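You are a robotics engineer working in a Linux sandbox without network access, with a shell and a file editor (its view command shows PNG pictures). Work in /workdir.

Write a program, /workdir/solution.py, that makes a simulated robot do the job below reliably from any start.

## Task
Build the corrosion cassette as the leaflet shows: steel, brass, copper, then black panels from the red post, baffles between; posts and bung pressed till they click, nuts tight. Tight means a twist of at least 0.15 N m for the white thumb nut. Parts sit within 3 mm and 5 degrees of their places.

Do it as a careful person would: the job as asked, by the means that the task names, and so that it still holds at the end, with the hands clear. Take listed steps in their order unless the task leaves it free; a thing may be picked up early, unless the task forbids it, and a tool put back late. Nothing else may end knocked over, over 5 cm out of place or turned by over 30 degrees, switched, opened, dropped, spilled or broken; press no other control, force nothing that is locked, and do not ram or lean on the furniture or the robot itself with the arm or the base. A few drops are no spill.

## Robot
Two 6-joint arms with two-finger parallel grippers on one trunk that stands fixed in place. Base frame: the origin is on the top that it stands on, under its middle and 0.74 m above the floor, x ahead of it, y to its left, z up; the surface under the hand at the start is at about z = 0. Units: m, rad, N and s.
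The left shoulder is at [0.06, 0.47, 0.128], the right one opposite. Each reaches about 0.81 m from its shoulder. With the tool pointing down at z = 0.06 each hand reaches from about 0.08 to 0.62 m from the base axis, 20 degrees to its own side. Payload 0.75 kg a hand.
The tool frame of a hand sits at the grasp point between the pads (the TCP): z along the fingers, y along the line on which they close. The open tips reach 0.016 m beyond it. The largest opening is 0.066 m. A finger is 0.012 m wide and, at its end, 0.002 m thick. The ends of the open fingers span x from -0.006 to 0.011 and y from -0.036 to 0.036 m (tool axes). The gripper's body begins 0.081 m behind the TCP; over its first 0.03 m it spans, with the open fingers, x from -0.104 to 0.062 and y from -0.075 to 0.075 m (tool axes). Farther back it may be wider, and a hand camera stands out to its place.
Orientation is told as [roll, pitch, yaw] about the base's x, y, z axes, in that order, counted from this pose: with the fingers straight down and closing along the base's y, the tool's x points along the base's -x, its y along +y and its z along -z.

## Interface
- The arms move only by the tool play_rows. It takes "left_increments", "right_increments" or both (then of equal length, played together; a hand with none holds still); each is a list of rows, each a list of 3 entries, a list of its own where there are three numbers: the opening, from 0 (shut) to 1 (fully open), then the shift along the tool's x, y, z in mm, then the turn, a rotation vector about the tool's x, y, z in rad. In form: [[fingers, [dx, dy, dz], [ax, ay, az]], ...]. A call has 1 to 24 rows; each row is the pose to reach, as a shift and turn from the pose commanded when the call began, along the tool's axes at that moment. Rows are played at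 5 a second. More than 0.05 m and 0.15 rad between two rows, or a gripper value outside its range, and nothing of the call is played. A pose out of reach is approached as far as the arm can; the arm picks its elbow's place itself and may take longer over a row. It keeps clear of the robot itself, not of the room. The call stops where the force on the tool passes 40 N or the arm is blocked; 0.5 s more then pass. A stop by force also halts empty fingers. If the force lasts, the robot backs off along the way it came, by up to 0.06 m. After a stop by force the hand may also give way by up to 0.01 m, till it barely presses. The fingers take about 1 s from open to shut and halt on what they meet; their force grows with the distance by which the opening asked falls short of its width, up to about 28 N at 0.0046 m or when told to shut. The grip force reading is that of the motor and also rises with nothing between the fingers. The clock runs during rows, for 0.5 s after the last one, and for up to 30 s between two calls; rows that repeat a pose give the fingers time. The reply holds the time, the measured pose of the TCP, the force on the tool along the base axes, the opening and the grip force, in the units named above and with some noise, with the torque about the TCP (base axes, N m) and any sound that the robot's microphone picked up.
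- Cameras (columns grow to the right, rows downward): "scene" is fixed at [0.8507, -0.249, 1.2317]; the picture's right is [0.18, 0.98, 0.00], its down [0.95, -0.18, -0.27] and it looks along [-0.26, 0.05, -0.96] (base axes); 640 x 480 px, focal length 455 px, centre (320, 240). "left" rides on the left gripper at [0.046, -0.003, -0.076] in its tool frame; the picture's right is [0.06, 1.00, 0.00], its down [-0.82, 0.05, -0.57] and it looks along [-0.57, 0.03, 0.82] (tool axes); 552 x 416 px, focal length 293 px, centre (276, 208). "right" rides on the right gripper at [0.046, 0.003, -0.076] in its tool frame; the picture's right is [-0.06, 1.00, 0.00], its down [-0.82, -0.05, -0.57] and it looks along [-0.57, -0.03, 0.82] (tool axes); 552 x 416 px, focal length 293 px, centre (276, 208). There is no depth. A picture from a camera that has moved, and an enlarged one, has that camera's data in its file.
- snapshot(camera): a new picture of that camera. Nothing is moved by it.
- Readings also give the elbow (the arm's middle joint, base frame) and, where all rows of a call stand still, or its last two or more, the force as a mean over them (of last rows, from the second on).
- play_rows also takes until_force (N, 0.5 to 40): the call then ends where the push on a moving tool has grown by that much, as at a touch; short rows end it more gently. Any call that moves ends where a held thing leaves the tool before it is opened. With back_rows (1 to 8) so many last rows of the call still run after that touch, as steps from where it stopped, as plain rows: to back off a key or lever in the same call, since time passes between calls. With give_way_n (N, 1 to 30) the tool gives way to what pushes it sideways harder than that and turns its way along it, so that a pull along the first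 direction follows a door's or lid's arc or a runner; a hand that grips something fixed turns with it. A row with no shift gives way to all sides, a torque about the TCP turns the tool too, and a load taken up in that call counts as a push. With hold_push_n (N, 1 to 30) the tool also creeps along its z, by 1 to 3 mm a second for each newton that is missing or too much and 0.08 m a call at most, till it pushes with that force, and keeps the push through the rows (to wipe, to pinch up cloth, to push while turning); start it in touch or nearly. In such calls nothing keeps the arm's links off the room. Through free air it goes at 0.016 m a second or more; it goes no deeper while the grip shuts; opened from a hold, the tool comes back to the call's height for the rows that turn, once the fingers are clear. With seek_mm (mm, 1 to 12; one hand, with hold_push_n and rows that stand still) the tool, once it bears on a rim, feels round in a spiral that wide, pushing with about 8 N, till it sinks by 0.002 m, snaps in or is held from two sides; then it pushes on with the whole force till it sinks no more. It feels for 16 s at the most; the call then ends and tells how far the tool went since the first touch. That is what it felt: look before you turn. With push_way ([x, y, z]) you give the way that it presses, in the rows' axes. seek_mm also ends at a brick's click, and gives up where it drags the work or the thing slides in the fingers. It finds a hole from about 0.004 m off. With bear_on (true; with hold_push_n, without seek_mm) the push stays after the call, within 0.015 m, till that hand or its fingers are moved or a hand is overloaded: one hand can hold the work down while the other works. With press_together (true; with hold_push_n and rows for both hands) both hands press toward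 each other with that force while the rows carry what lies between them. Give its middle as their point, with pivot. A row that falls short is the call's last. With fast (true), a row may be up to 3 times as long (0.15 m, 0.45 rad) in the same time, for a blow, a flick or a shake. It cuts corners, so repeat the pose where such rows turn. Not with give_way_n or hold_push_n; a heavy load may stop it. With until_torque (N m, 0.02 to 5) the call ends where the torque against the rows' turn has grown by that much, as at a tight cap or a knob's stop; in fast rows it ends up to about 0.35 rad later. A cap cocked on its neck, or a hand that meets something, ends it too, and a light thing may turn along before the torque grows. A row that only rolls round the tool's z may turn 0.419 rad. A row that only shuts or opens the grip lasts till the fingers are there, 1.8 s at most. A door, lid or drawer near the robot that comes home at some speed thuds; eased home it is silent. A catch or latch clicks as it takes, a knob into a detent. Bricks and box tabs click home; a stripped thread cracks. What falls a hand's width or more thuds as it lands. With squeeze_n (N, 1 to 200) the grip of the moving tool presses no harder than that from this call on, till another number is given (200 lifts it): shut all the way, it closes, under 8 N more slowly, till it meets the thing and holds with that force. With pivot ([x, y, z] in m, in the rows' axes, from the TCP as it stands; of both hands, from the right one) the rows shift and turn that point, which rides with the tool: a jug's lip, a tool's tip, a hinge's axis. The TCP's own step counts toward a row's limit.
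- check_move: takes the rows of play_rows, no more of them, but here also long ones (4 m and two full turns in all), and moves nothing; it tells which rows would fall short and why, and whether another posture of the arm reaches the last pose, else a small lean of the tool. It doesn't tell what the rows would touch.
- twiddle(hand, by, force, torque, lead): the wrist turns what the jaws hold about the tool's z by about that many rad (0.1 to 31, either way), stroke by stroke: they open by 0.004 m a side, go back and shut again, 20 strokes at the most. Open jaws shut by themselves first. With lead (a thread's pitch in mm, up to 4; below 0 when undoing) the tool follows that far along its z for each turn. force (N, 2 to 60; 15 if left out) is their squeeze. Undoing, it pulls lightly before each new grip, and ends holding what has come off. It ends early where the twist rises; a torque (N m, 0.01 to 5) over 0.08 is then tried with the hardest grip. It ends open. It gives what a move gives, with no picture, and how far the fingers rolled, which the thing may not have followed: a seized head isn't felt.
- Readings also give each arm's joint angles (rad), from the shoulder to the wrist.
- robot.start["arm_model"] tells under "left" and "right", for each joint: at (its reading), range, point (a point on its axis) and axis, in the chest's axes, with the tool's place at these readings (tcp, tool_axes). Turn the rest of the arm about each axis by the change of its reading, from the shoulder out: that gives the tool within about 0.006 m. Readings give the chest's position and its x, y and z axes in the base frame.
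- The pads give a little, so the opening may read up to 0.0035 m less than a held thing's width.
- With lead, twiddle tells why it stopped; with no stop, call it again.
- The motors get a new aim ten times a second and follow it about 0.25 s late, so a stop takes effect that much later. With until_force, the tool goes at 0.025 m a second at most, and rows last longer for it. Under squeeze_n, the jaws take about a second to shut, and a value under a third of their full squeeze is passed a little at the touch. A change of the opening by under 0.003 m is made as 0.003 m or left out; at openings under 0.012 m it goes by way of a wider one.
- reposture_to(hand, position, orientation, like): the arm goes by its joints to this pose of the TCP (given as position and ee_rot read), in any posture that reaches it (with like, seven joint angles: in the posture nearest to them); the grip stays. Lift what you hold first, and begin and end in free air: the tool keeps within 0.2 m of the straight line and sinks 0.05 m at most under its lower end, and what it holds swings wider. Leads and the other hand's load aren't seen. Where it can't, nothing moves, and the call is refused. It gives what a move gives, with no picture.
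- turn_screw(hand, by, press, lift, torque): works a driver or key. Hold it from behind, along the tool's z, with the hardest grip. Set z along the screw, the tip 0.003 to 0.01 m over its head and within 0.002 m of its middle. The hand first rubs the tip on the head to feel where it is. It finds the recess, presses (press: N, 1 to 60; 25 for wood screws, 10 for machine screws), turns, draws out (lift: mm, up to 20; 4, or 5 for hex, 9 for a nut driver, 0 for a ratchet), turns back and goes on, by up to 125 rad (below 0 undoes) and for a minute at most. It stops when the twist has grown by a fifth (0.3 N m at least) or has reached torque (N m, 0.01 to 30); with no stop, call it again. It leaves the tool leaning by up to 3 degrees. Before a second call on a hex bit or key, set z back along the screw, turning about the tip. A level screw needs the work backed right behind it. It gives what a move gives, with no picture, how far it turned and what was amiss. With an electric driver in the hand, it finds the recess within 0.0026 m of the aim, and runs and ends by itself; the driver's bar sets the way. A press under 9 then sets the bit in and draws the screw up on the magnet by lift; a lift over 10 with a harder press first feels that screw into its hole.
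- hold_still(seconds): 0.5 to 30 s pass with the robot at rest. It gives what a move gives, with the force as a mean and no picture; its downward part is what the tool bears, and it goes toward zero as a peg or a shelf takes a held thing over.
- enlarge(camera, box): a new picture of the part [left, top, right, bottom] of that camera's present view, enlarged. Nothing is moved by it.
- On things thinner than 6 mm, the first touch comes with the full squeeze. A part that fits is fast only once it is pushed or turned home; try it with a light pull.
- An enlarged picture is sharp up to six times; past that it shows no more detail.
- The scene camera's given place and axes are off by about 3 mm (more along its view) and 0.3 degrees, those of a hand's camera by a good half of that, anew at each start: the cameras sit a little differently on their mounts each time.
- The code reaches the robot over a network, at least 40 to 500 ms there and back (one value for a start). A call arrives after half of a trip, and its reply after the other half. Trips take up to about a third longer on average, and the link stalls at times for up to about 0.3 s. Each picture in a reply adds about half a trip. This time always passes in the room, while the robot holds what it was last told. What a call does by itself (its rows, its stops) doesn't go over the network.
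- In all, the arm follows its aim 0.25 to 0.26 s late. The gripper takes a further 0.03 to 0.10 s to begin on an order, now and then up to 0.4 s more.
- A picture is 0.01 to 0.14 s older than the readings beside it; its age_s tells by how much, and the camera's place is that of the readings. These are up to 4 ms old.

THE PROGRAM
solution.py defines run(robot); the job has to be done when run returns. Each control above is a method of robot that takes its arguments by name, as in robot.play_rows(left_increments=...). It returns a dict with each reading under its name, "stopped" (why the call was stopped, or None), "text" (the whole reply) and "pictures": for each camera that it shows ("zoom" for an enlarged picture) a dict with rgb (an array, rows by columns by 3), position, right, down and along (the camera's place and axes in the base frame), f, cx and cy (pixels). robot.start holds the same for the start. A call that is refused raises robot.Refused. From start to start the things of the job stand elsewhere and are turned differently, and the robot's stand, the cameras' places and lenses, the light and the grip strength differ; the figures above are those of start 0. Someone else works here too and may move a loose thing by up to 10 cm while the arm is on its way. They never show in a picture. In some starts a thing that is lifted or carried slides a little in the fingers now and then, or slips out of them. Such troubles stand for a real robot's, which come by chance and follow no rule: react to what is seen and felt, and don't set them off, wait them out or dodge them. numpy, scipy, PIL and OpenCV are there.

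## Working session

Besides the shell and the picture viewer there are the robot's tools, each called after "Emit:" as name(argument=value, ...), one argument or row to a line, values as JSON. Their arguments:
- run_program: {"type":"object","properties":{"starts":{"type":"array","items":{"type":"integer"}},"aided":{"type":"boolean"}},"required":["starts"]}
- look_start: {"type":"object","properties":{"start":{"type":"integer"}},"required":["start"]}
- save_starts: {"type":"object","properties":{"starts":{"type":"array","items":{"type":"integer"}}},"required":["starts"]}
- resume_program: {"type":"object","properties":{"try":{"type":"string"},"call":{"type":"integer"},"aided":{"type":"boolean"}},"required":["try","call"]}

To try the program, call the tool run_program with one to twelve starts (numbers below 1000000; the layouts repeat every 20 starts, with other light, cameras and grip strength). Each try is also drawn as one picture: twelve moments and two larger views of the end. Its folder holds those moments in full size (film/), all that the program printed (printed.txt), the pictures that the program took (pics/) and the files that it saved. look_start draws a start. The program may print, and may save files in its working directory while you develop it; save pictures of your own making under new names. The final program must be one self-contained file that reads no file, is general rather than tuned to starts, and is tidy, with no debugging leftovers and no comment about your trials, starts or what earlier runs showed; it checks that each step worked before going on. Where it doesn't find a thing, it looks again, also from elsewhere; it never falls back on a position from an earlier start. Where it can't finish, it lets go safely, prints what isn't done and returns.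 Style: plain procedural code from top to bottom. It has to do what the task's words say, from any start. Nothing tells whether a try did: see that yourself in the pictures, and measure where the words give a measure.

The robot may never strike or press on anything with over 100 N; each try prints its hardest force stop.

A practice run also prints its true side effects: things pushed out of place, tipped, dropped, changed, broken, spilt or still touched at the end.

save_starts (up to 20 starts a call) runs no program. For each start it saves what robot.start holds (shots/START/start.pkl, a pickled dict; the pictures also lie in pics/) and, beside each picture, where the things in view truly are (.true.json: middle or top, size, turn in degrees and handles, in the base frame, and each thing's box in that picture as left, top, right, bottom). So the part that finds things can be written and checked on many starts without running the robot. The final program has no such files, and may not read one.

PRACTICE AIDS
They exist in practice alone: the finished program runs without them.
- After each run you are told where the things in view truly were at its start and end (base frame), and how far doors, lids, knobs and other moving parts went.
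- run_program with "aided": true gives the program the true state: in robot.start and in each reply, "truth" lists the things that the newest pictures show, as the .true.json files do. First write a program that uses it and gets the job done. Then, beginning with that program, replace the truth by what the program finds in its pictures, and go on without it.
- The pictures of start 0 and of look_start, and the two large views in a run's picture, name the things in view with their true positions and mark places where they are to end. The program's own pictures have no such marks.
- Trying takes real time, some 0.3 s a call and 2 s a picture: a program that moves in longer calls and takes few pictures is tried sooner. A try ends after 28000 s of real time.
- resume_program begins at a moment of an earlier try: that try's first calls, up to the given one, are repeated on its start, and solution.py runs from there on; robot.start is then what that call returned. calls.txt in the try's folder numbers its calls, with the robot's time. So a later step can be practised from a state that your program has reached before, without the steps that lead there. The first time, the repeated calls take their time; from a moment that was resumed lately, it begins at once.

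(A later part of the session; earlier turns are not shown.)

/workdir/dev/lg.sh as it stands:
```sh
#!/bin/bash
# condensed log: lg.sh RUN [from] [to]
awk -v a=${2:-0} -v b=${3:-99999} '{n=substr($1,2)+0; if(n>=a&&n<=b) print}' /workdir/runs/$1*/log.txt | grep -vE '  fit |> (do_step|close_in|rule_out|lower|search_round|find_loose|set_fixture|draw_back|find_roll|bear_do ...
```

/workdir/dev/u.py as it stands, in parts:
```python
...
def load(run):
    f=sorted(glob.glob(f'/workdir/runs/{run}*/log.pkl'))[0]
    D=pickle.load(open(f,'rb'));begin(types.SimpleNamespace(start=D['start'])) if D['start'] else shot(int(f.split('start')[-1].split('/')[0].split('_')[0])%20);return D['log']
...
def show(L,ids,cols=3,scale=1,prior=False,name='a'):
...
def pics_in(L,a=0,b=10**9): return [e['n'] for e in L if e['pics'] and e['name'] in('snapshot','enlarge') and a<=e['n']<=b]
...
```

Emit:
run_program(
  starts=[2,6,13,17],
)

```text
start 2: the program ran to its end; ended at 1182 s after 602 calls; force stops 0; side effects: none; picture: runs/027_start2/film.png
truly, at the start (base frame, m): cassette base middle [0.457, -0.149, 0.016], turned 94.0 degrees; slotted rail middle [0.275, 0.32, 0.011], turned 15.0 degrees; slotted rail middle [0.465, 0.124, 0.017], turned 180.0 degrees; steel panel middle [0.5, -0.429, 0.036], turned 90.0 degrees; steel panel middle [0.575, -0.471, 0.036], turned 90.0 degrees; white baffle middle [0.425, -0.513, 0.036], turned 90.0 degrees; brass panel middle [0.575, -0.387, 0.036], turned 90.0 degrees; brass panel middle [0.425, -0.471, 0.036], turned 90.0 degrees; white baffle middle [0.5, -0.513, 0.036], turned 90.0 degrees; copper panel middle [0.575, -0.513, 0.036], turned 90.0 degrees; copper panel middle [0.5, -0.387, 0.036], turned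 90.0 degrees; white baffle middle [0.425, -0.429, 0.036], turned 90.0 degrees; anodised panel middle [0.575, -0.429, 0.036], turned 90.0 degrees; anodised panel middle [0.5, -0.471, 0.036], turned 90.0 degrees; keeper bar middle [0.466, 0.17, 0.02], turned 180.0 degrees; purple lot tag middle [0.348, -0.42, 0.027], turned 90.0 degrees
truly, at the end (base frame, m): cassette base middle [0.457, -0.149, 0.016], turned 94.0 degrees; slotted rail middle [0.481, -0.147, 0.029], turned -86.0 degrees; slotted rail middle [0.433, -0.15, 0.029], turned 94.0 degrees; steel panel middle [0.466, -0.248, 0.056], turned 94.0 degrees; steel panel middle [0.464, -0.228, 0.056], turned 94.0 degrees; white baffle middle [0.462, -0.208, 0.056], turned 94.0 degrees; brass panel middle [0.459, -0.169, 0.056], turned -86.0 degrees; brass panel middle [0.46, -0.189, 0.056], turned 94.0 degrees; white baffle middle [0.5, -0.513, 0.036], turned 90.0 degrees; copper panel middle [0.455, -0.129, 0.056], turned 94.0 degrees; copper panel middle [0.5, -0.387, 0.036], turned 90.0 degrees; white baffle middle [0.425, -0.429, 0.036], turned 90.0 degrees; anodised panel middle [0.575, -0.429, 0.036], turned 90.0 degrees; anodised panel middle [0.5, -0.471, 0.036], turned 90.0 degrees; keeper bar middle [0.466, 0.17, 0.02], turned 180.0 degrees; purple lot tag middle [0.348, -0.42, 0.027], turned 90.0 degrees
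139 trouble: emulated slip
202 trouble: emulated slip in travel
315 trouble: emulated slip
386 trouble: emulated slip
449 trouble: emulated slip in travel
539 trouble: emulated slip
The cassette is built.

start 6: the program ran to its end; ended at 3133 s after 1747 calls; force stops 0; side effects: none; picture: runs/027_start6/film.png
truly, at the start (base frame, m): cassette base middle [0.423, 0.001, 0.016], turned 81.0 degrees; slotted rail middle [0.465, 0.232, 0.017], turned 180.0 degrees; slotted rail middle [0.465, 0.274, 0.017], turned 180.0 degrees; steel panel middle [0.5, -0.279, 0.036], turned 90.0 degrees; steel panel middle [0.575, -0.321, 0.036], turned 90.0 degrees; white baffle middle [0.425, -0.363, 0.036], turned 90.0 degrees; brass panel middle [0.575, -0.237, 0.036], turned 90.0 degrees; brass panel middle [0.425, -0.321, 0.036], turned 90.0 degrees; white baffle middle [0.5, -0.363, 0.036], turned 90.0 degrees; copper panel middle [0.575, -0.363, 0.036], turned 90.0 degrees; copper panel middle [0.5, -0.237, 0.036], turned 90.0 degrees; white baffle middle [0.425, -0.279, 0.036], turned 90.0 degrees; anodised panel middle [0.575, -0.279, 0.036], turned 90.0 degrees; anodised panel middle [0.5, -0.321, 0.036], turned 90.0 degrees; keeper bar middle [0.466, 0.32, 0.02], turned 180.0 degrees; purple lot tag middle [0.348, -0.27, 0.027], turned 90.0 degrees
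truly, at the end (base frame, m): cassette base middle [0.423, 0.001, 0.016], turned 81.0 degrees; slotted rail middle [0.399, 0.005, 0.029], turned 81.0 degrees; slotted rail middle [0.447, -0.003, 0.029], turned -99.0 degrees; steel panel middle [0.409, -0.098, 0.043], turned 79.0 degrees; steel panel middle [0.274, -0.581, 0.025], turned 66.0 degrees; white baffle middle [0.422, -0.366, 0.036], turned 89.0 degrees; brass panel middle [0.42, -0.066, 0.043], turned 79.0 degrees; brass panel middle [0.423, -0.324, 0.036], turned 89.0 degrees; white baffle middle [0.497, -0.367, 0.036], turned 89.0 degrees; copper panel middle [0.572, -0.371, 0.036], turned 89.0 degrees; copper panel middle [0.5, -0.239, 0.036], turned 89.0 degrees; white baffle middle [0.424, -0.282, 0.036], turned 89.0 degrees; anodised panel middle [0.574, -0.285, 0.036], turned 89.0 degrees; anodised panel middle [0.498, -0.324, 0.036], turned 89.0 degrees; keeper bar middle [0.466, 0.32, 0.02], turned 180.0 degrees; purple lot tag middle [0.347, -0.271, 0.027], turned 89.0 degrees
124 trouble: emulated slip
184 trouble: the panel 6 has slipped out of the right hand
397 trouble: the panel 6 does not go into its place
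550 trouble: the right hand has missed the panel 6
skip 3
606 trouble: the panel 9 is not where it was
635 trouble: emulated slip
1107 trouble: the panel 9 does not get to its place
1369 trouble: the panel 9 does not go into its place
skip 4
1385 trouble: the panel 1 is not where it was
1408 trouble: the panel 1 is not where it was
1431 trouble: the panel 1 is not where it was
1453 trouble: the panel 1 is not where it was
skip 6
1474 trouble: the panel 2 is not where it was
1495 trouble: the panel 2 is not where it was
1516 trouble: the panel 2 is not where it was
1539 trouble: the panel 0 is not where it was
skip 8
1560 trouble: the panel 7 is not where it was
1581 trouble: the panel 7 is not where it was
1603 trouble: the panel 7 is not where it was
1625 trouble: the panel 7 is not where it was
skip 9
1647 trouble: the panel 10 is not where it was
1670 trouble: the panel 10 is not where it was
1691 trouble: the panel 5 is not where it was
1723 trouble: emulated slip
skip 12
The cassette is built.

start 13: the program ran to its end; ended at 2010 s after 854 calls; force stops 0; side effects: none; picture: runs/027_start13/film.png
truly, at the start (base frame, m): cassette base middle [0.499, 0.026, 0.016], turned 89.0 degrees; slotted rail middle [0.627, 0.122, 0.014], turned -79.0 degrees; slotted rail middle [0.519, 0.277, 0.017], turned -178.0 degrees; steel panel middle [0.539, -0.297, 0.036], turned 91.0 degrees; steel panel middle [0.614, -0.337, 0.036], turned 91.0 degrees; white baffle middle [0.465, -0.382, 0.036], turned 91.0 degrees; brass panel middle [0.613, -0.253, 0.036], turned 91.0 degrees; brass panel middle [0.465, -0.34, 0.036], turned 91.0 degrees; white baffle middle [0.54, -0.381, 0.036], turned 91.0 degrees; copper panel middle [0.615,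 -0.379, 0.036], turned 91.0 degrees; copper panel middle [0.538, -0.255, 0.036], turned 91.0 degrees; white baffle middle [0.464, -0.298, 0.036], turned 91.0 degrees; anodised panel middle [0.614, -0.295, 0.036], turned 91.0 degrees; anodised panel middle [0.539, -0.339, 0.036], turned 91.0 degrees; keeper bar middle [0.518, 0.323, 0.02], turned -178.0 degrees; purple lot tag middle [0.386, -0.291, 0.027], turned 91.0 degrees
truly, at the end (base frame, m): cassette base middle [0.499, 0.026, 0.016], turned 89.0 degrees; slotted rail middle [0.523, 0.025, 0.029], turned -91.0 degrees; slotted rail middle [0.475, 0.026, 0.029], turned 89.0 degrees; steel panel middle [0.539, -0.296, 0.036], turned 91.0 degrees; steel panel middle [0.497, -0.074, 0.056], turned 89.0 degrees; white baffle middle [0.465, -0.382, 0.036], turned 91.0 degrees; brass panel middle [0.498, -0.015, 0.056], turned 89.0 degrees; brass panel middle [0.465, -0.34, 0.036], turned 91.0 degrees; white baffle middle [0.54, -0.38, 0.036], turned 91.0 degrees; copper panel middle [0.501, 0.065, 0.056], turned -91.0 degrees; copper panel middle [0.5, 0.045, 0.056], turned -92.0 degrees; white baffle middle [0.545, -0.172, 0.011], turned -88.0 degrees; anodised panel middle [0.502, 0.125, 0.056], turned -91.0 degrees; anodised panel middle [0.539, -0.338, 0.036], turned 91.0 degrees; keeper bar middle [0.518, 0.323, 0.02], turned -178.0 degrees; purple lot tag middle [0.386, -0.291, 0.027], turned 91.0 degrees
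57 trouble: emulated slip in travel
120 trouble: the left hand has missed the rail 1
253 trouble: emulated slip
325 trouble: emulated slip in travel
372 trouble: no white panel is to be seen
413 trouble: no white panel is to be seen
454 trouble: no white panel is to be seen
skip 5
513 trouble: emulated slip
601 trouble: emulated slip
690 trouble: emulated slip
773 trouble: emulated slip in travel
The cassette is built.

start 17: the program ran to its end; ended at 2824 s after 1203 calls; force stops 0; side effects: corr bung on the floor; picture: runs/027_start17/film.png
truly, at the start (base frame, m): cassette base middle [0.461, 0.02, 0.016], turned 91.0 degrees; slotted rail middle [0.465, 0.232, 0.017], turned 180.0 degrees; slotted rail middle [0.465, 0.274, 0.017], turned 180.0 degrees; steel panel middle [0.491, -0.283, 0.036], turned 89.0 degrees; steel panel middle [0.566, -0.326, 0.036], turned 89.0 degrees; white baffle middle [0.415, -0.366, 0.036], turned 89.0 degrees; brass panel middle [0.567, -0.242, 0.036], turned 89.0 degrees; brass panel middle [0.416, -0.324, 0.036], turned 89.0 degrees; white baffle middle [0.49, -0.367, 0.036], turned 89.0 degrees; copper panel middle [0.565, -0.368, 0.036], turned 89.0 degrees; copper panel middle [0.492, -0.241, 0.036], turned 89.0 degrees; white baffle middle [0.416, -0.282, 0.036], turned 89.0 degrees; anodised panel middle [0.566, -0.284, 0.036], turned 89.0 degrees; anodised panel middle [0.491, -0.325, 0.036], turned 89.0 degrees; keeper bar middle [0.466, 0.32, 0.02], turned 180.0 degrees; purple lot tag middle [0.339, -0.272, 0.027], turned 89.0 degrees
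truly, at the end (base frame, m): cassette base middle [0.463, 0.02, 0.016], turned 91.0 degrees; slotted rail middle [0.465, 0.232, 0.017], turned 180.0 degrees; slotted rail middle [0.465, 0.274, 0.017], turned 180.0 degrees; steel panel middle [0.49, -0.283, 0.036], turned 89.0 degrees; steel panel middle [0.565, -0.326, 0.036], turned 89.0 degrees; white baffle middle [0.414, -0.366, 0.036], turned 89.0 degrees; brass panel middle [0.566, -0.242, 0.036], turned 89.0 degrees; brass panel middle [0.415, -0.324, 0.036], turned 89.0 degrees; white baffle middle [0.489, -0.367, 0.036], turned 89.0 degrees; copper panel middle [0.564, -0.368, 0.036], turned 89.0 degrees; copper panel middle [0.491, -0.241, 0.036], turned 89.0 degrees; white baffle middle [0.415, -0.282, 0.036], turned 89.0 degrees; anodised panel middle [0.565, -0.284, 0.036], turned 89.0 degrees; anodised panel middle [0.49, -0.325, 0.036], turned 89.0 degrees; keeper bar middle [0.462, 0.023, 0.064], turned -90.0 degrees; purple lot tag middle [0.515, 0.09, 0.039], turned -90.0 degrees
59 trouble: emulated slip in travel
104 trouble: no orange bung is to be seen
145 trouble: no orange bung is to be seen
187 trouble: no orange bung is to be seen
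skip 0
241 trouble: emulated slip in travel
260 trouble: there is no way to handle the red post
271 trouble: there is no way to handle the red post
282 trouble: there is no way to handle the red post
skip 14
306 trouble: emulated slip
473 trouble: emulated slip in travel
557 trouble: the keeper is not where it should be
704 trouble: the keeper is not where it should be
879 trouble: the keeper is not where it was
skip 16
935 trouble: emulated slip
978 trouble: no white nut is to be seen
1020 trouble: no white nut is to be seen
1061 trouble: no white nut is to be seen
skip 17
1113 trouble: emulated slip in travel
The cassette is built.
```

```bash
cd /workdir/dev; W=170 ./lg.sh 027_start6 112 640 | grep -v STRAY
```

```text
[113] < insert None [-0.1, 0.2, 0.1] 0.6
[113] STEP 3 steel panel t 206.8 real 231
[113] > take right panel 6  0.0 
[120] < close_in True tilt 15 bend 1.45 w 2.1 [-0.8, -0.3, -0.2]
[124] EMULATED SLIP panel 6
[124] TROUBLE emulated slip
[124] > take_stock_again
[149] < search_round  [492, 348, 50] 0.07 [529, -275, 6] [-0, 0, 1] [-0.01, 1, -0] [((0.07), 22), ((0.07), 23), ((0.07), 24), ((0.07), 19)]
[158] < search_round  [508, -274, 37] 0.49 [509, -278, 16] [-0.03, 0.76, 0.65] [0.02, 0.65, -0.76] [((0.49), 4), ((0.49), 10), ((0.48), 14), ((0.47), 9)]
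[165] < search_round  [538, 347, 49] 0.23 [399, 334, 27] [-0.28, 0.39, 0.88] [-0.02, 0.91, -0.41] [((0.23), 16), ((0.08), 26), ((0.08), 27), ((0.08), 28)]
[174] < search_round  [415, -65, 39] 0.13 [351, 325, 23] [0.42, -0.84, 0.34] [-0.01, 0.38, 0.93] [((0.13), 12), ((0.11), 25), ((0.1), 21), ((0.09), 20)]
[174] < find_fallen None True [509, -278, 16] [-0.03, 0.76, 0.65] [0.02, 0.65, -0.76]
[174] STEP 3 steel panel t 401.3 real 462
[174] > take right panel 6  0.05 
[181] < close_in True tilt 20 bend 1.27 w 49.0 [-0.2, -0.6, 0.2]
[183] > insert panel 6 
[184] STOP stopped in row 6 (right hand): the held thing left the tool; the commanded pose is now the measured one
[184] TROUBLE the panel 6 has slipped out of the right hand
[184] > take_stock_again
[202] < search_round  [514, -260, 34] 0.52 [531, -238, 22] [0.65, 0.07, 0.76] [0.08, 0.99, -0.15] [((0.52), 4), ((-0.04), 15), ((-0.1), 1), ((-0.11), 7)]
[209] < search_round  [552, -240, 41] 0.07 [583, -215, 18] [-0.46, -0.26, 0.85] [-0.01, 0.96, 0.29] [((0.07), 10), ((0.04), 9), ((-0.08), 29), ((-0.1), 4)]
[217] < search_round  [580, -223, 79] 0.08 [552, -256, 24] [-0.39, 0.45, 0.8] [0.19, 0.89, -0.41] [((0.08), 15), ((-0.04), 22), ((-0.08), 18), ((-0.09), 28)]
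[226] < search_round  [420, -64, 44] 0.17 [356, 261, 27] [-0.12, 0.99, 0.01] [-0.01, 0.01, -1] [((0.17), 0), ((0.17), 4), ((0.14), 10), ((0.12), 13)]
[226] < find_fallen None True [531, -238, 22] [0.65, 0.07, 0.76] [0.08, 0.99, -0.15]
[226] STEP 3 steel panel t 581.6 real 655
[226] > take right panel 6  0.0 
[235] < close_in True tilt 16 bend 0.83 w 5.3 [-1.3, -0.5, 1.9]
[237] > insert panel 6 
[261] < lower True [1.5, 1.5, 6.9] 3.1 tilt 60 bend 1.49
[266] < insert None [3.1, -1.4, 4.5] 2.0
[266] > push_home panel 6 
[275] < bear_down None 0
[280] < push_home None [3.7, -3.7, 2.9] 2.0
[280] > take right panel 6  0.0 
[291] < close_in True tilt 17 bend 1.18 w 4.9 [0.6, 1.4, -0.8]
[293] > insert panel 6 
[318] < lower False [-1.6, -5.4, 18.1] 12.5 tilt 11 bend 1.11
[318] < insert None [-1.6, -5.4, 18.1] 12.5
[318] > insert panel 6 
[331] < lower False [0.7, -2, 22.8] 0.8 tilt 26 bend 1.47
[336] < insert None [-0.5, -1, 19.7] 0.6
[336] > insert panel 6 
[347] < lower False [2.9, -2.1, 23.3] 1.5 tilt 27 bend 1.50
[355] < lower False [4, -1, 24.3] 0.9 tilt 27 bend 1.48
[367] < lower False [3.6, -1, 22.2] 2.3 tilt 27 bend 1.48
[376] < lower False [0.4, -1.7, 25.6] 1.8 tilt 26 bend 1.47
[389] < lower False [3.4, -2.9, 22.9] 1.3 tilt 26 bend 1.44
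[397] < lower False [2.9, -1.9, 20.8] 0.8 tilt 25 bend 1.43
[397] TROUBLE the panel 6 does not go into its place
[397] > take_stock_again
[418] < search_round  [584, -238, 37] -0.02 [585, -234, 17] [-0.22, 0.06, 0.97] [0.01, 1, -0.06] [((-0.02), 2), ((-0.05), 6), ((-0.07), 1), ((-0.07), 4)]
[418] < find_fallen None False [581, -239, 6] [-0, 0.01, 1] [0.02, 1, -0.01]
[418] STEP 3 steel panel t 863.1 real 1079
[418] > insert panel 6 
[434] < lower False [2.7, -0.8, 21.9] 1.8 tilt 23 bend 1.39
[442] < lower False [2, -1.4, 21.8] 1.5 tilt 22 bend 1.38
[451] < lower False [1.7, -0.8, 23.5] 1.3 tilt 22 bend 1.37
[460] < lower False [0.9, -2.8, 21.4] 1.1 tilt 22 bend 1.36
[471] < lower False [-2.4, -2.7, 19.9] 1.5 tilt 21 bend 1.32
[471] < insert None [-2.4, -2.7, 19.9] 1.5
[471] > insert panel 6 
[484] < lower False [3.3, -1.5, 20.6] 1.7 tilt 21 bend 1.31
[497] < lower False [0.2, -2, 19.6] 0.6 tilt 21 bend 1.29
[507] < lower False [-0, -0.2, 19] 0.2 tilt 21 bend 1.30
[514] < lower False [-1.1, -0.8, 20.9] 0.4 tilt 21 bend 1.30
[523] < lower False [1.1, -1.4, 18.4] 0.6 tilt 21 bend 1.29
[533] < lower True [4.2, -3.2, 9.7] 1.8 tilt 22 bend 1.32
[538] < insert None [-3.8, -3.8, -9.8] 9.2
[538] > take right panel 6  0.0 
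[542] < close_in False tilt 18 bend 1.38 w 39.2 [-14.3, -5.2, 44.9]
[542] > take right panel 6  0.0 
[550] TROUBLE the right hand has missed the panel 6
[550] > take_stock_again
[572] < search_round  [423, -42, 40] 0.71 [434, -102, 44] [-0.99, 0.17, -0] [-0, 0, 1] [((0.71), 17), ((0.21), 10), ((0.14), 6), ((0.12), 12)]
[579] < search_round  [419, -91, 61] 0.68 [434, -102, 44] [-0.99, 0.17, -0] [-0, -0.01, 1] [((0.68), 3), ((0.66), 8), ((0.07), 18), ((0.04), 16)]
[587] < search_round  [477, 343, 40] 0.19 [385, 352, 43] [-1, 0.01, 0.05] [-0.02, 0.71, -0.7] [((0.19), 15), ((0.19), 0), ((0.19), 6), ((0.16), 28)]
[596] < search_round  [388, -90, 23] 0.16 [429, -101, 19] [-0.88, 0.16, 0.45] [0.45, -0.06, 0.89] [((0.16), 14), ((0.06), 10), ((0.05), 6), ((0.02), 13)]
[596] < find_fallen None True [434, -102, 44] [-0.99, 0.17, -0] [-0, 0, 1]
[603] < search_round  [585, -238, 37] -0.11 [559, -236, 5] [-0.09, -0.01, 1] [-0.04, 1, 0] [((-0.11), 9), ((-0.15), 5), ((-0.18), 2), ((-0.19), 8)]
[603] < find_fallen None False [581, -239, 6] [-0, 0.01, 1] [0.02, 1, -0.01]
[603] SKIP 3
[603] STEP 4 steel panel t 1210.0 real 1505
[603] > take right panel 9  0.0 
[606] TROUBLE the panel 9 is not where it was
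[606] > take_stock_again
[625] < search_round  [574, -343, 44] 0.9 [580, -323, 6] [-0, -0.05, 1] [0.01, 1, 0.05] [((0.9), 27), ((0.89), 4), ((0.89), 26), ((0.88), 0)]
[625] < find_fallen None True [580, -323, 6] [-0, -0.05, 1] [0.01, 1, 0.05]
[625] STEP 4 steel panel t 1250.6 real 1552
[625] > take right panel 9  0.0 
[631] < close_in True tilt 15 bend 1.17 w 2.1 [-1.1, 0, -2.5]
[635] EMULATED SLIP panel 9
[635] TROUBLE emulated slip
[635] > take_stock_again
```

```bash
cd /workdir/dev; rm -f ../pics/a.png; python3 - <<'EOF'
exec(open('u.py').read())
L=load('027_start6')
ids=pics_in(L,150,240);print([(k,L[k]['args'].get('camera')[0]) for k in ids])
ids=[k for k in ids if L[k]['args']['camera']!='scene' and (k<160 or 174<k<203 or k>226)]+[k for k in ids if 184<k<196][1:2]
show(L,ids,cols=4,scale=.8)
for k in (181,182,183,184): print(k,L[k]['name'],L[k]['last']['right_width'],L[k]['last']['right_grasp_force'],L[k]['last']['right_position'],L[k]['last']['right_wrist_force'])
EOF
```

```text
[(152, 'r'), (156, 'r'), (160, 'l'), (163, 'l'), (168, 'r'), (171, 'r'), (175, 's'), (176, 'r'), (182, 'r'), (187, 's'), (188, 's'), (189, 's'), (190, 's'), (191, 's'), (192, 's'), (193, 's'), (194, 's'), (197, 'r'), (200, 'r'), (204, 'r'), (207, 'r'), (211, 'r'), (214, 'r'), (220, 'r'), (224, 'r'), (227, 's'), (228, 'r'), (236, 'r'), (238, 's')]
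181 play_rows 0.049 32.9 [0.5007, -0.2448, 0.096] [3.2, 2.6, -7.6]
182 enlarge 0.049 32.9 [0.5007, -0.2448, 0.096] [3.2, 2.6, -7.6]
183 play_rows 0.0 23.2 [0.4827, -0.2243, 0.1823] [-4.3, -0.8, -1.8]
184 play_rows 0.0 23.6 [0.4827, -0.2243, 0.1824] [-4.0, -0.6, -1.6]
```

```bash
cd /workdir/dev; W=170 ./lg.sh 027_start13 48 520 | grep -v STRAY | grep -vE 'insert|lower|close_in|> take ' | head -50; echo; W=170 ./lg.sh 027_start17 48 | grep -v STRAY | grep -vE 'search_round  .* (-?0\.[012][0-9]?) ' | head -110
```

```text
[57] EMULATED SLIP in travel rail 1 [533, 27, 51]
[57] TROUBLE emulated slip in travel
[57] > take_stock_again
[83] < search_round  [541, 36, 28] 0.52 [532, 27, 32] [1, -0.01, -0.08] [-0.01, -1, -0.02] [((0.52), 0), ((0.21), 5), ((0.2), 15), ((0.13), 11)]
[92] < search_round  [633, 112, 16] 0.36 [550, 10, 39] [-0.71, 0.02, -0.7] [-0.01, -1, -0.01] [((0.36), 4), ((0.26), 3), ((0.24), 6), ((0.15), 1)]
[98] < search_round  [558, 23, 94] 0.89 [536, 27, 25] [0.69, -0.02, 0.72] [0.01, 1, 0.02] [((0.89), 5), ((0.75), 14), ((0.58), 4), ((0.55), 17)]
[106] < search_round  [554, 83, 85] 0.56 [532, 27, 31] [1, -0.01, -0.06] [-0.01, -1, -0.02] [((0.56), 5), ((0.45), 0), ((0.43), 4), ((0.37), 7)]
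[106] < find_fallen None True [532, 27, 32] [1, -0.01, -0.08] [-0.01, -1, -0.02]
[106] STEP 1 blue rail t 317.8 real 381
[120] TROUBLE the left hand has missed the rail 1
[120] > take_stock_again
[142] < search_round  [540, 14, 42] 0.88 [538, 24, 18] [-0.02, -0, 1] [0.03, 1, 0] [((0.88), 4), ((0.87), 1), ((0.69), 15), ((0.68), 0)]
[142] < find_fallen None True [538, 24, 18] [-0.02, -0, 1] [0.03, 1, 0]
[142] STEP 1 blue rail t 412.4 real 482
[200] STEP 2 blue rail t 509.1 real 576
[241] STEP 3 steel panel t 595.9 real 674
[253] EMULATED SLIP panel 9
[253] TROUBLE emulated slip
[253] > take_stock_again
[278] < search_round  [613, -346, 57] 0.84 [619, -337, 7] [-0, -0.09, 1] [-0.01, 1, 0.09] [((0.84), 19), ((0.83), 23), ((0.8), 20), ((0.8), 25)]
[278] < find_fallen None True [619, -337, 7] [-0, -0.09, 1] [-0.01, 1, 0.09]
[278] STEP 3 steel panel t 664.0 real 749
[310] STEP 5 white panel t 726.0 real 812
[325] SOUND ['heard: thud']
[325] EMULATED SLIP in travel panel 2 [522, -130, 157]
[325] TROUBLE emulated slip in travel
[325] > take_stock_again
[347] < search_round  [498, -90, 59] 0.07 [490, -298, 6] [-0, 0, 1] [-0.02, 1, -0] [((0.07), 22), ((0.07), 23), ((0.07), 24), ((0.07), 19)]
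[356] < search_round  [470, -298, 38] 0.08 [494, -125, 27] [-0.09, 0.98, 0.15] [-0.4, 0.1, -0.91] [((0.08), 5), ((0.03), 3), ((0.02), 13), ((0.01), 2)]
[363] < search_round  [801, 271, 30] 0.07 [490, -298, 6] [-0, 0, 1] [-0.02, 1, -0] [((0.07), 22), ((0.07), 23), ((0.07), 24), ((0.07), 19)]
[372] < search_round  [686, 308, 34] 0.27 [778, 732, 24] [-0.99, -0.16, 0.02] [-0.16, 0.99, -0.02] [((0.27), 13), ((0.25), 7), ((0.23), 5), ((0.14), 6)]
[372] < find_fallen None False [522, -130, 157] [-0.12, -0.11, 0.99] [0, 0.99, 0.11]
[372] STEP 5 white panel t 902.9 real 992
[372] TROUBLE no white panel is to be seen
[372] > take_stock_again
[392] < search_round  [519, -88, 69] 0.09 [442, -299, 6] [-0, 0, 1] [-0.02, 1, -0] [((0.09), 28), ((0.08), 27), ((0.07), 22), ((0.07), 26)]
[400] < search_round  [470, -298, 38] 0.07 [481, -298, 5] [0.01, -0.02, 1] [-0.02, 1, 0.02] [((0.07), 23), ((0.06), 11), ((0.04), 15), ((-0.01), 29)]
[406] < search_round  [799, 268, 33] 0.95 [634, 411, 24] [0.39, -0.75, 0.53] [0.77, 0.59, 0.25] [((0.95), 5), ((0.94), 15), ((0.85), 8), ((0.69), 11)]
[413] < search_round  [649, 387, 39] 0.07 [490, -298, 6] [-0, 0, 1] [-0.02, 1, -0] [((0.07), 22), ((0.07), 26), ((0.07), 28), ((0.07), 19)]
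[413] < find_fallen None False [522, -130, 157] [-0.12, -0.11, 0.99] [0, 0.99, 0.11]
[413] STEP 5 white panel t 1032.4 real 1129
[413] TROUBLE no white panel is to be seen
[413] > take_stock_again
[432] < search_round  [501, -105, 51] 0.29 [733, 479, 4] [-0.05, -0.05, 1] [0.99, 0.12, 0.06] [((0.29), 1), ((0.29), 2), ((0.17), 3), ((0.13), 0)]
[439] < search_round  [470, -298, 38] 0.08 [508, -104, 18] [-0.07, 0.1, 0.99] [0.06, 0.99, -0.1] [((0.08), 1), ((0.06), 0), ((0.02), 13), ((-0.02), 10)]
[446] < search_round  [508, -68, 92] 0.03 [472, -285, 10] [-0.11, 0.07, 0.99] [-0.05, 1, -0.08] [((0.03), 21), ((-0.0), 30), ((-0.01), 23), ((-0.01), 20)]
[454] < search_round  [795, 270, 31] 0.24 [701, 433, 19] [-0.31, 0.73, 0.61] [0.74, 0.58, -0.32] [((0.24), 6), ((0.2), 9), ((0.15), 5), ((0.14), 4)]
[454] < find_fallen None False [522, -130, 157] [-0.12, -0.11, 0.99] [0, 0.99, 0.11]
[454] STEP 5 white panel t 1178.5 real 1280
[454] TROUBLE no white panel is to be seen

[55] < close_in True tilt 45 bend 1.84 w 16.6 [-0.5, -0.1, -0.7]
[57] > insert bung 
[59] SOUND ['heard: thud, thud, thud, thud']
[59] EMULATED SLIP in travel bung [529, 6, 265]
[59] TROUBLE emulated slip in travel
[59] > take_stock_again
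[60] SOUND ['heard: thud, thud, thud']
[86] < search_round  [352, 434, 9] -0.79 [358, 417, 20] [0.39, 0.92, 0] [-0.92, 0.39, 0] [((-0.79), 1), ((-0.89), 0), ((-0.89), 2)]
[104] < find_fallen None False [530, 7, 266] [-0.1, 0.25, 0.96] [0.15, 0.96, -0.23]
[104] STEP 0 orange bung t 277.0 real 305
[104] TROUBLE no orange bung is to be seen
[104] > take_stock_again
[145] < find_fallen None False [530, 8, 266] [-0.1, 0.25, 0.96] [0.15, 0.96, -0.23]
[145] STEP 0 orange bung t 436.4 real 501
[145] TROUBLE no orange bung is to be seen
[145] > take_stock_again
[170] < search_round  [352, 434, 9] -0.8 [345, 422, 10] [0.38, 0.93, -0] [-0.93, 0.38, 0] [((-0.8), 0), ((-0.84), 1), ((-0.86), 2)]
[187] < find_fallen None False [530, 8, 266] [-0.1, 0.25, 0.96] [0.15, 0.96, -0.23]
[187] STEP 0 orange bung t 582.9 real 659
[187] TROUBLE no orange bung is to be seen
[187] > take_stock_again
[230] < find_fallen None False [530, 8, 266] [-0.1, 0.25, 0.96] [0.15, 0.96, -0.23]
[230] SKIP 0
[230] STEP 14 red post t 737.7 real 826
[230] > take left red post  0.02 
[237] < close_in True tilt 75 bend 2.12 w 16.7 [-0.3, 0.5, 0.2]
[239] > insert red post 
[241] SOUND ['heard: thud, thud']
[241] EMULATED SLIP in travel red post [346, 220, 152]
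[241] TROUBLE emulated slip in travel
[241] > take_stock_again
[260] < search_round  [306, 60, 27] 1.1 [277, 93, 8] [0.36, -0.93, -0] [-0.3, -0.12, 0.95] [((1.1), 14), ((1.1), 5), ((1.03), 11), ((1.03), 4)]
[260] < find_fallen None True [277, 93, 8] [0.36, -0.93, -0] [-0.3, -0.12, 0.95]
[260] STEP 14 red post t 805.6 real 898
[260] TROUBLE there is no way to handle the red post
[260] > take_stock_again
[271] STEP 14 red post t 834.9 real 931
[271] TROUBLE there is no way to handle the red post
[271] > take_stock_again
[282] STEP 14 red post t 841.1 real 939
[282] TROUBLE there is no way to handle the red post
[282] > take_stock_again
[293] SKIP 14
[293] STEP 15 green post t 847.0 real 948
[293] > take left green post  0.02 
[302] < close_in True tilt 0 bend 1.75 w 16.6 [-0.1, -0.5, -0.4]
[306] EMULATED SLIP green post
[306] TROUBLE emulated slip
[306] > take_stock_again
[326] < search_round  [408, 374, 76] 1.07 [403, 374, 20] [-0, -0.01, 1] [-0.99, -0.15, -0] [((1.07), 12), ((1.06), 19), ((1.06), 21), ((1.05), 9)]
[326] < find_fallen None True [403, 374, 20] [-0, -0.01, 1] [-0.99, -0.15, -0]
[326] STEP 15 green post t 894.9 real 1006
[326] > take left green post  0.02 
[329] < find_roll None [403, 372, 19] [-0, 0.01, 1] [-0.78, -0.62, 0]
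[329] < close_in False tilt 1 bend 1.65 w 53.6 [-0.9, -0.4, 44.1]
[329] > take left green post  0.02 
[332] < find_roll None [403, 372, 19] [-0, 0, 1] [-0.37, -0.93, 0]
[332] < close_in False tilt 1 bend 1.65 w 53.6 [0.2, 1.5, 45.4]
[332] > take left green post  0.02 
[335] < find_roll None [403, 372, 19] [-0, 0, 1] [-0.11, -0.99, 0]
[335] < close_in False tilt 0 bend 1.66 w 53.6 [-0.2, 1.7, 45.4]
[335] > take left green post  0.02 
[338] < find_roll None [403, 372, 19] [-0, 0.01, 1] [0.62, -0.78, 0.01]
[338] < close_in False tilt 1 bend 1.64 w 53.6 [2.4, 2, 45.2]
[338] > take left green post  0.02 
[341] < find_roll None [403, 373, 19] [-0, 0, 1] [0.93, -0.37, 0]
[341] < close_in False tilt 15 bend 1.79 w 53.6 [-0.7, 1.1, 45.5]
[341] > take left green post  0.02 
[344] < find_roll None [403, 372, 19] [-0, 0, 1] [0.99, 0.15, 0]
[344] < close_in False tilt 15 bend 1.86 w 53.6 [-1.5, 1.5, 40.3]
[344] > take left green post  0.02 
[347] < find_roll None [403, 372, 19] [-0, 0, 1] [0.99, -0.11, 0]
[347] < close_in False tilt 15 bend 1.54 w 53.6 [1.1, -1.6, 43.7]
[347] > take left green post  0.02 
[350] < find_roll None [403, 372, 19] [-0, 0, 1] [0.93, -0.37, 0]
[350] < close_in False tilt 15 bend 1.81 w 53.6 [1.2, -0.8, 44.6]
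[350] > take left green post  0.02 
[354] < find_roll None [403, 373, 19] [-0, 0, 1] [0.93, -0.37, 0]
[358] < close_in True tilt 0 bend 1.75 w 16.6 [0.7, -0.7, -0.6]
[360] > insert green post 
[366] < insert None [0.5, -1.4, 32.5] 9.9
[366] > insert green post 
[374] < insert None [0.7, 0.3, 16.7] 4.3
[374] > insert green post 
[399] SOUND ['heard: snap']
[400] < bear_down None 1
[402] < lower True [0.5, 0.8, -0.4] 8.7 tilt 2 bend 1.07
[406] < insert None [0, 0.7, -1.2] 8.7
[406] > push_home green post range(12, 25, 4)
[419] < bear_down None 1
[423] < push_home None [-0.3, 0, -1] 8.7
[423] > push_home green post range(12, 25, 4)
[437] < bear_down None 1
[441] < push_home None [-0.2, -0.1, -1.3] 8.7
[441] > push_home green post range(12, 25, 4)
[455] < bear_down None 1
[459] < push_home None [0, 0.3, -0.9] 8.7
[459] STEP 16 grey keeper t 1103.1 real 1195
[459] > take left keeper  0.02 
[467] < close_in True tilt 30 bend 0.96 w 19.2 [0.4, 0.4, 0.2]
[469] > insert keeper 
[473] EMULATED SLIP in travel keeper [484, 201, 167]
[473] TROUBLE emulated slip in travel
[473] > take_stock_again
[492] < search_round  [447, 189, 52] 0.91 [470, 200, 24] [-0.02, -0.09, 1] [0.92, 0.38, 0.06] [((0.91), 14), ((0.52), 9), ((0.05), 2), ((0.03), 1)]
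[492] < find_fallen None True [470, 200, 24] [-0.02, -0.09, 1] [0.92, 0.38, 0.06]
[492] STEP 16 grey keeper t 1163.5 real 1267
[492] > take left keeper  0.02 
[501] < close_in True tilt 28 bend 0.69 w 19.2 [-0.1, 0.7, -0.6]
[503] > insert keeper 
```

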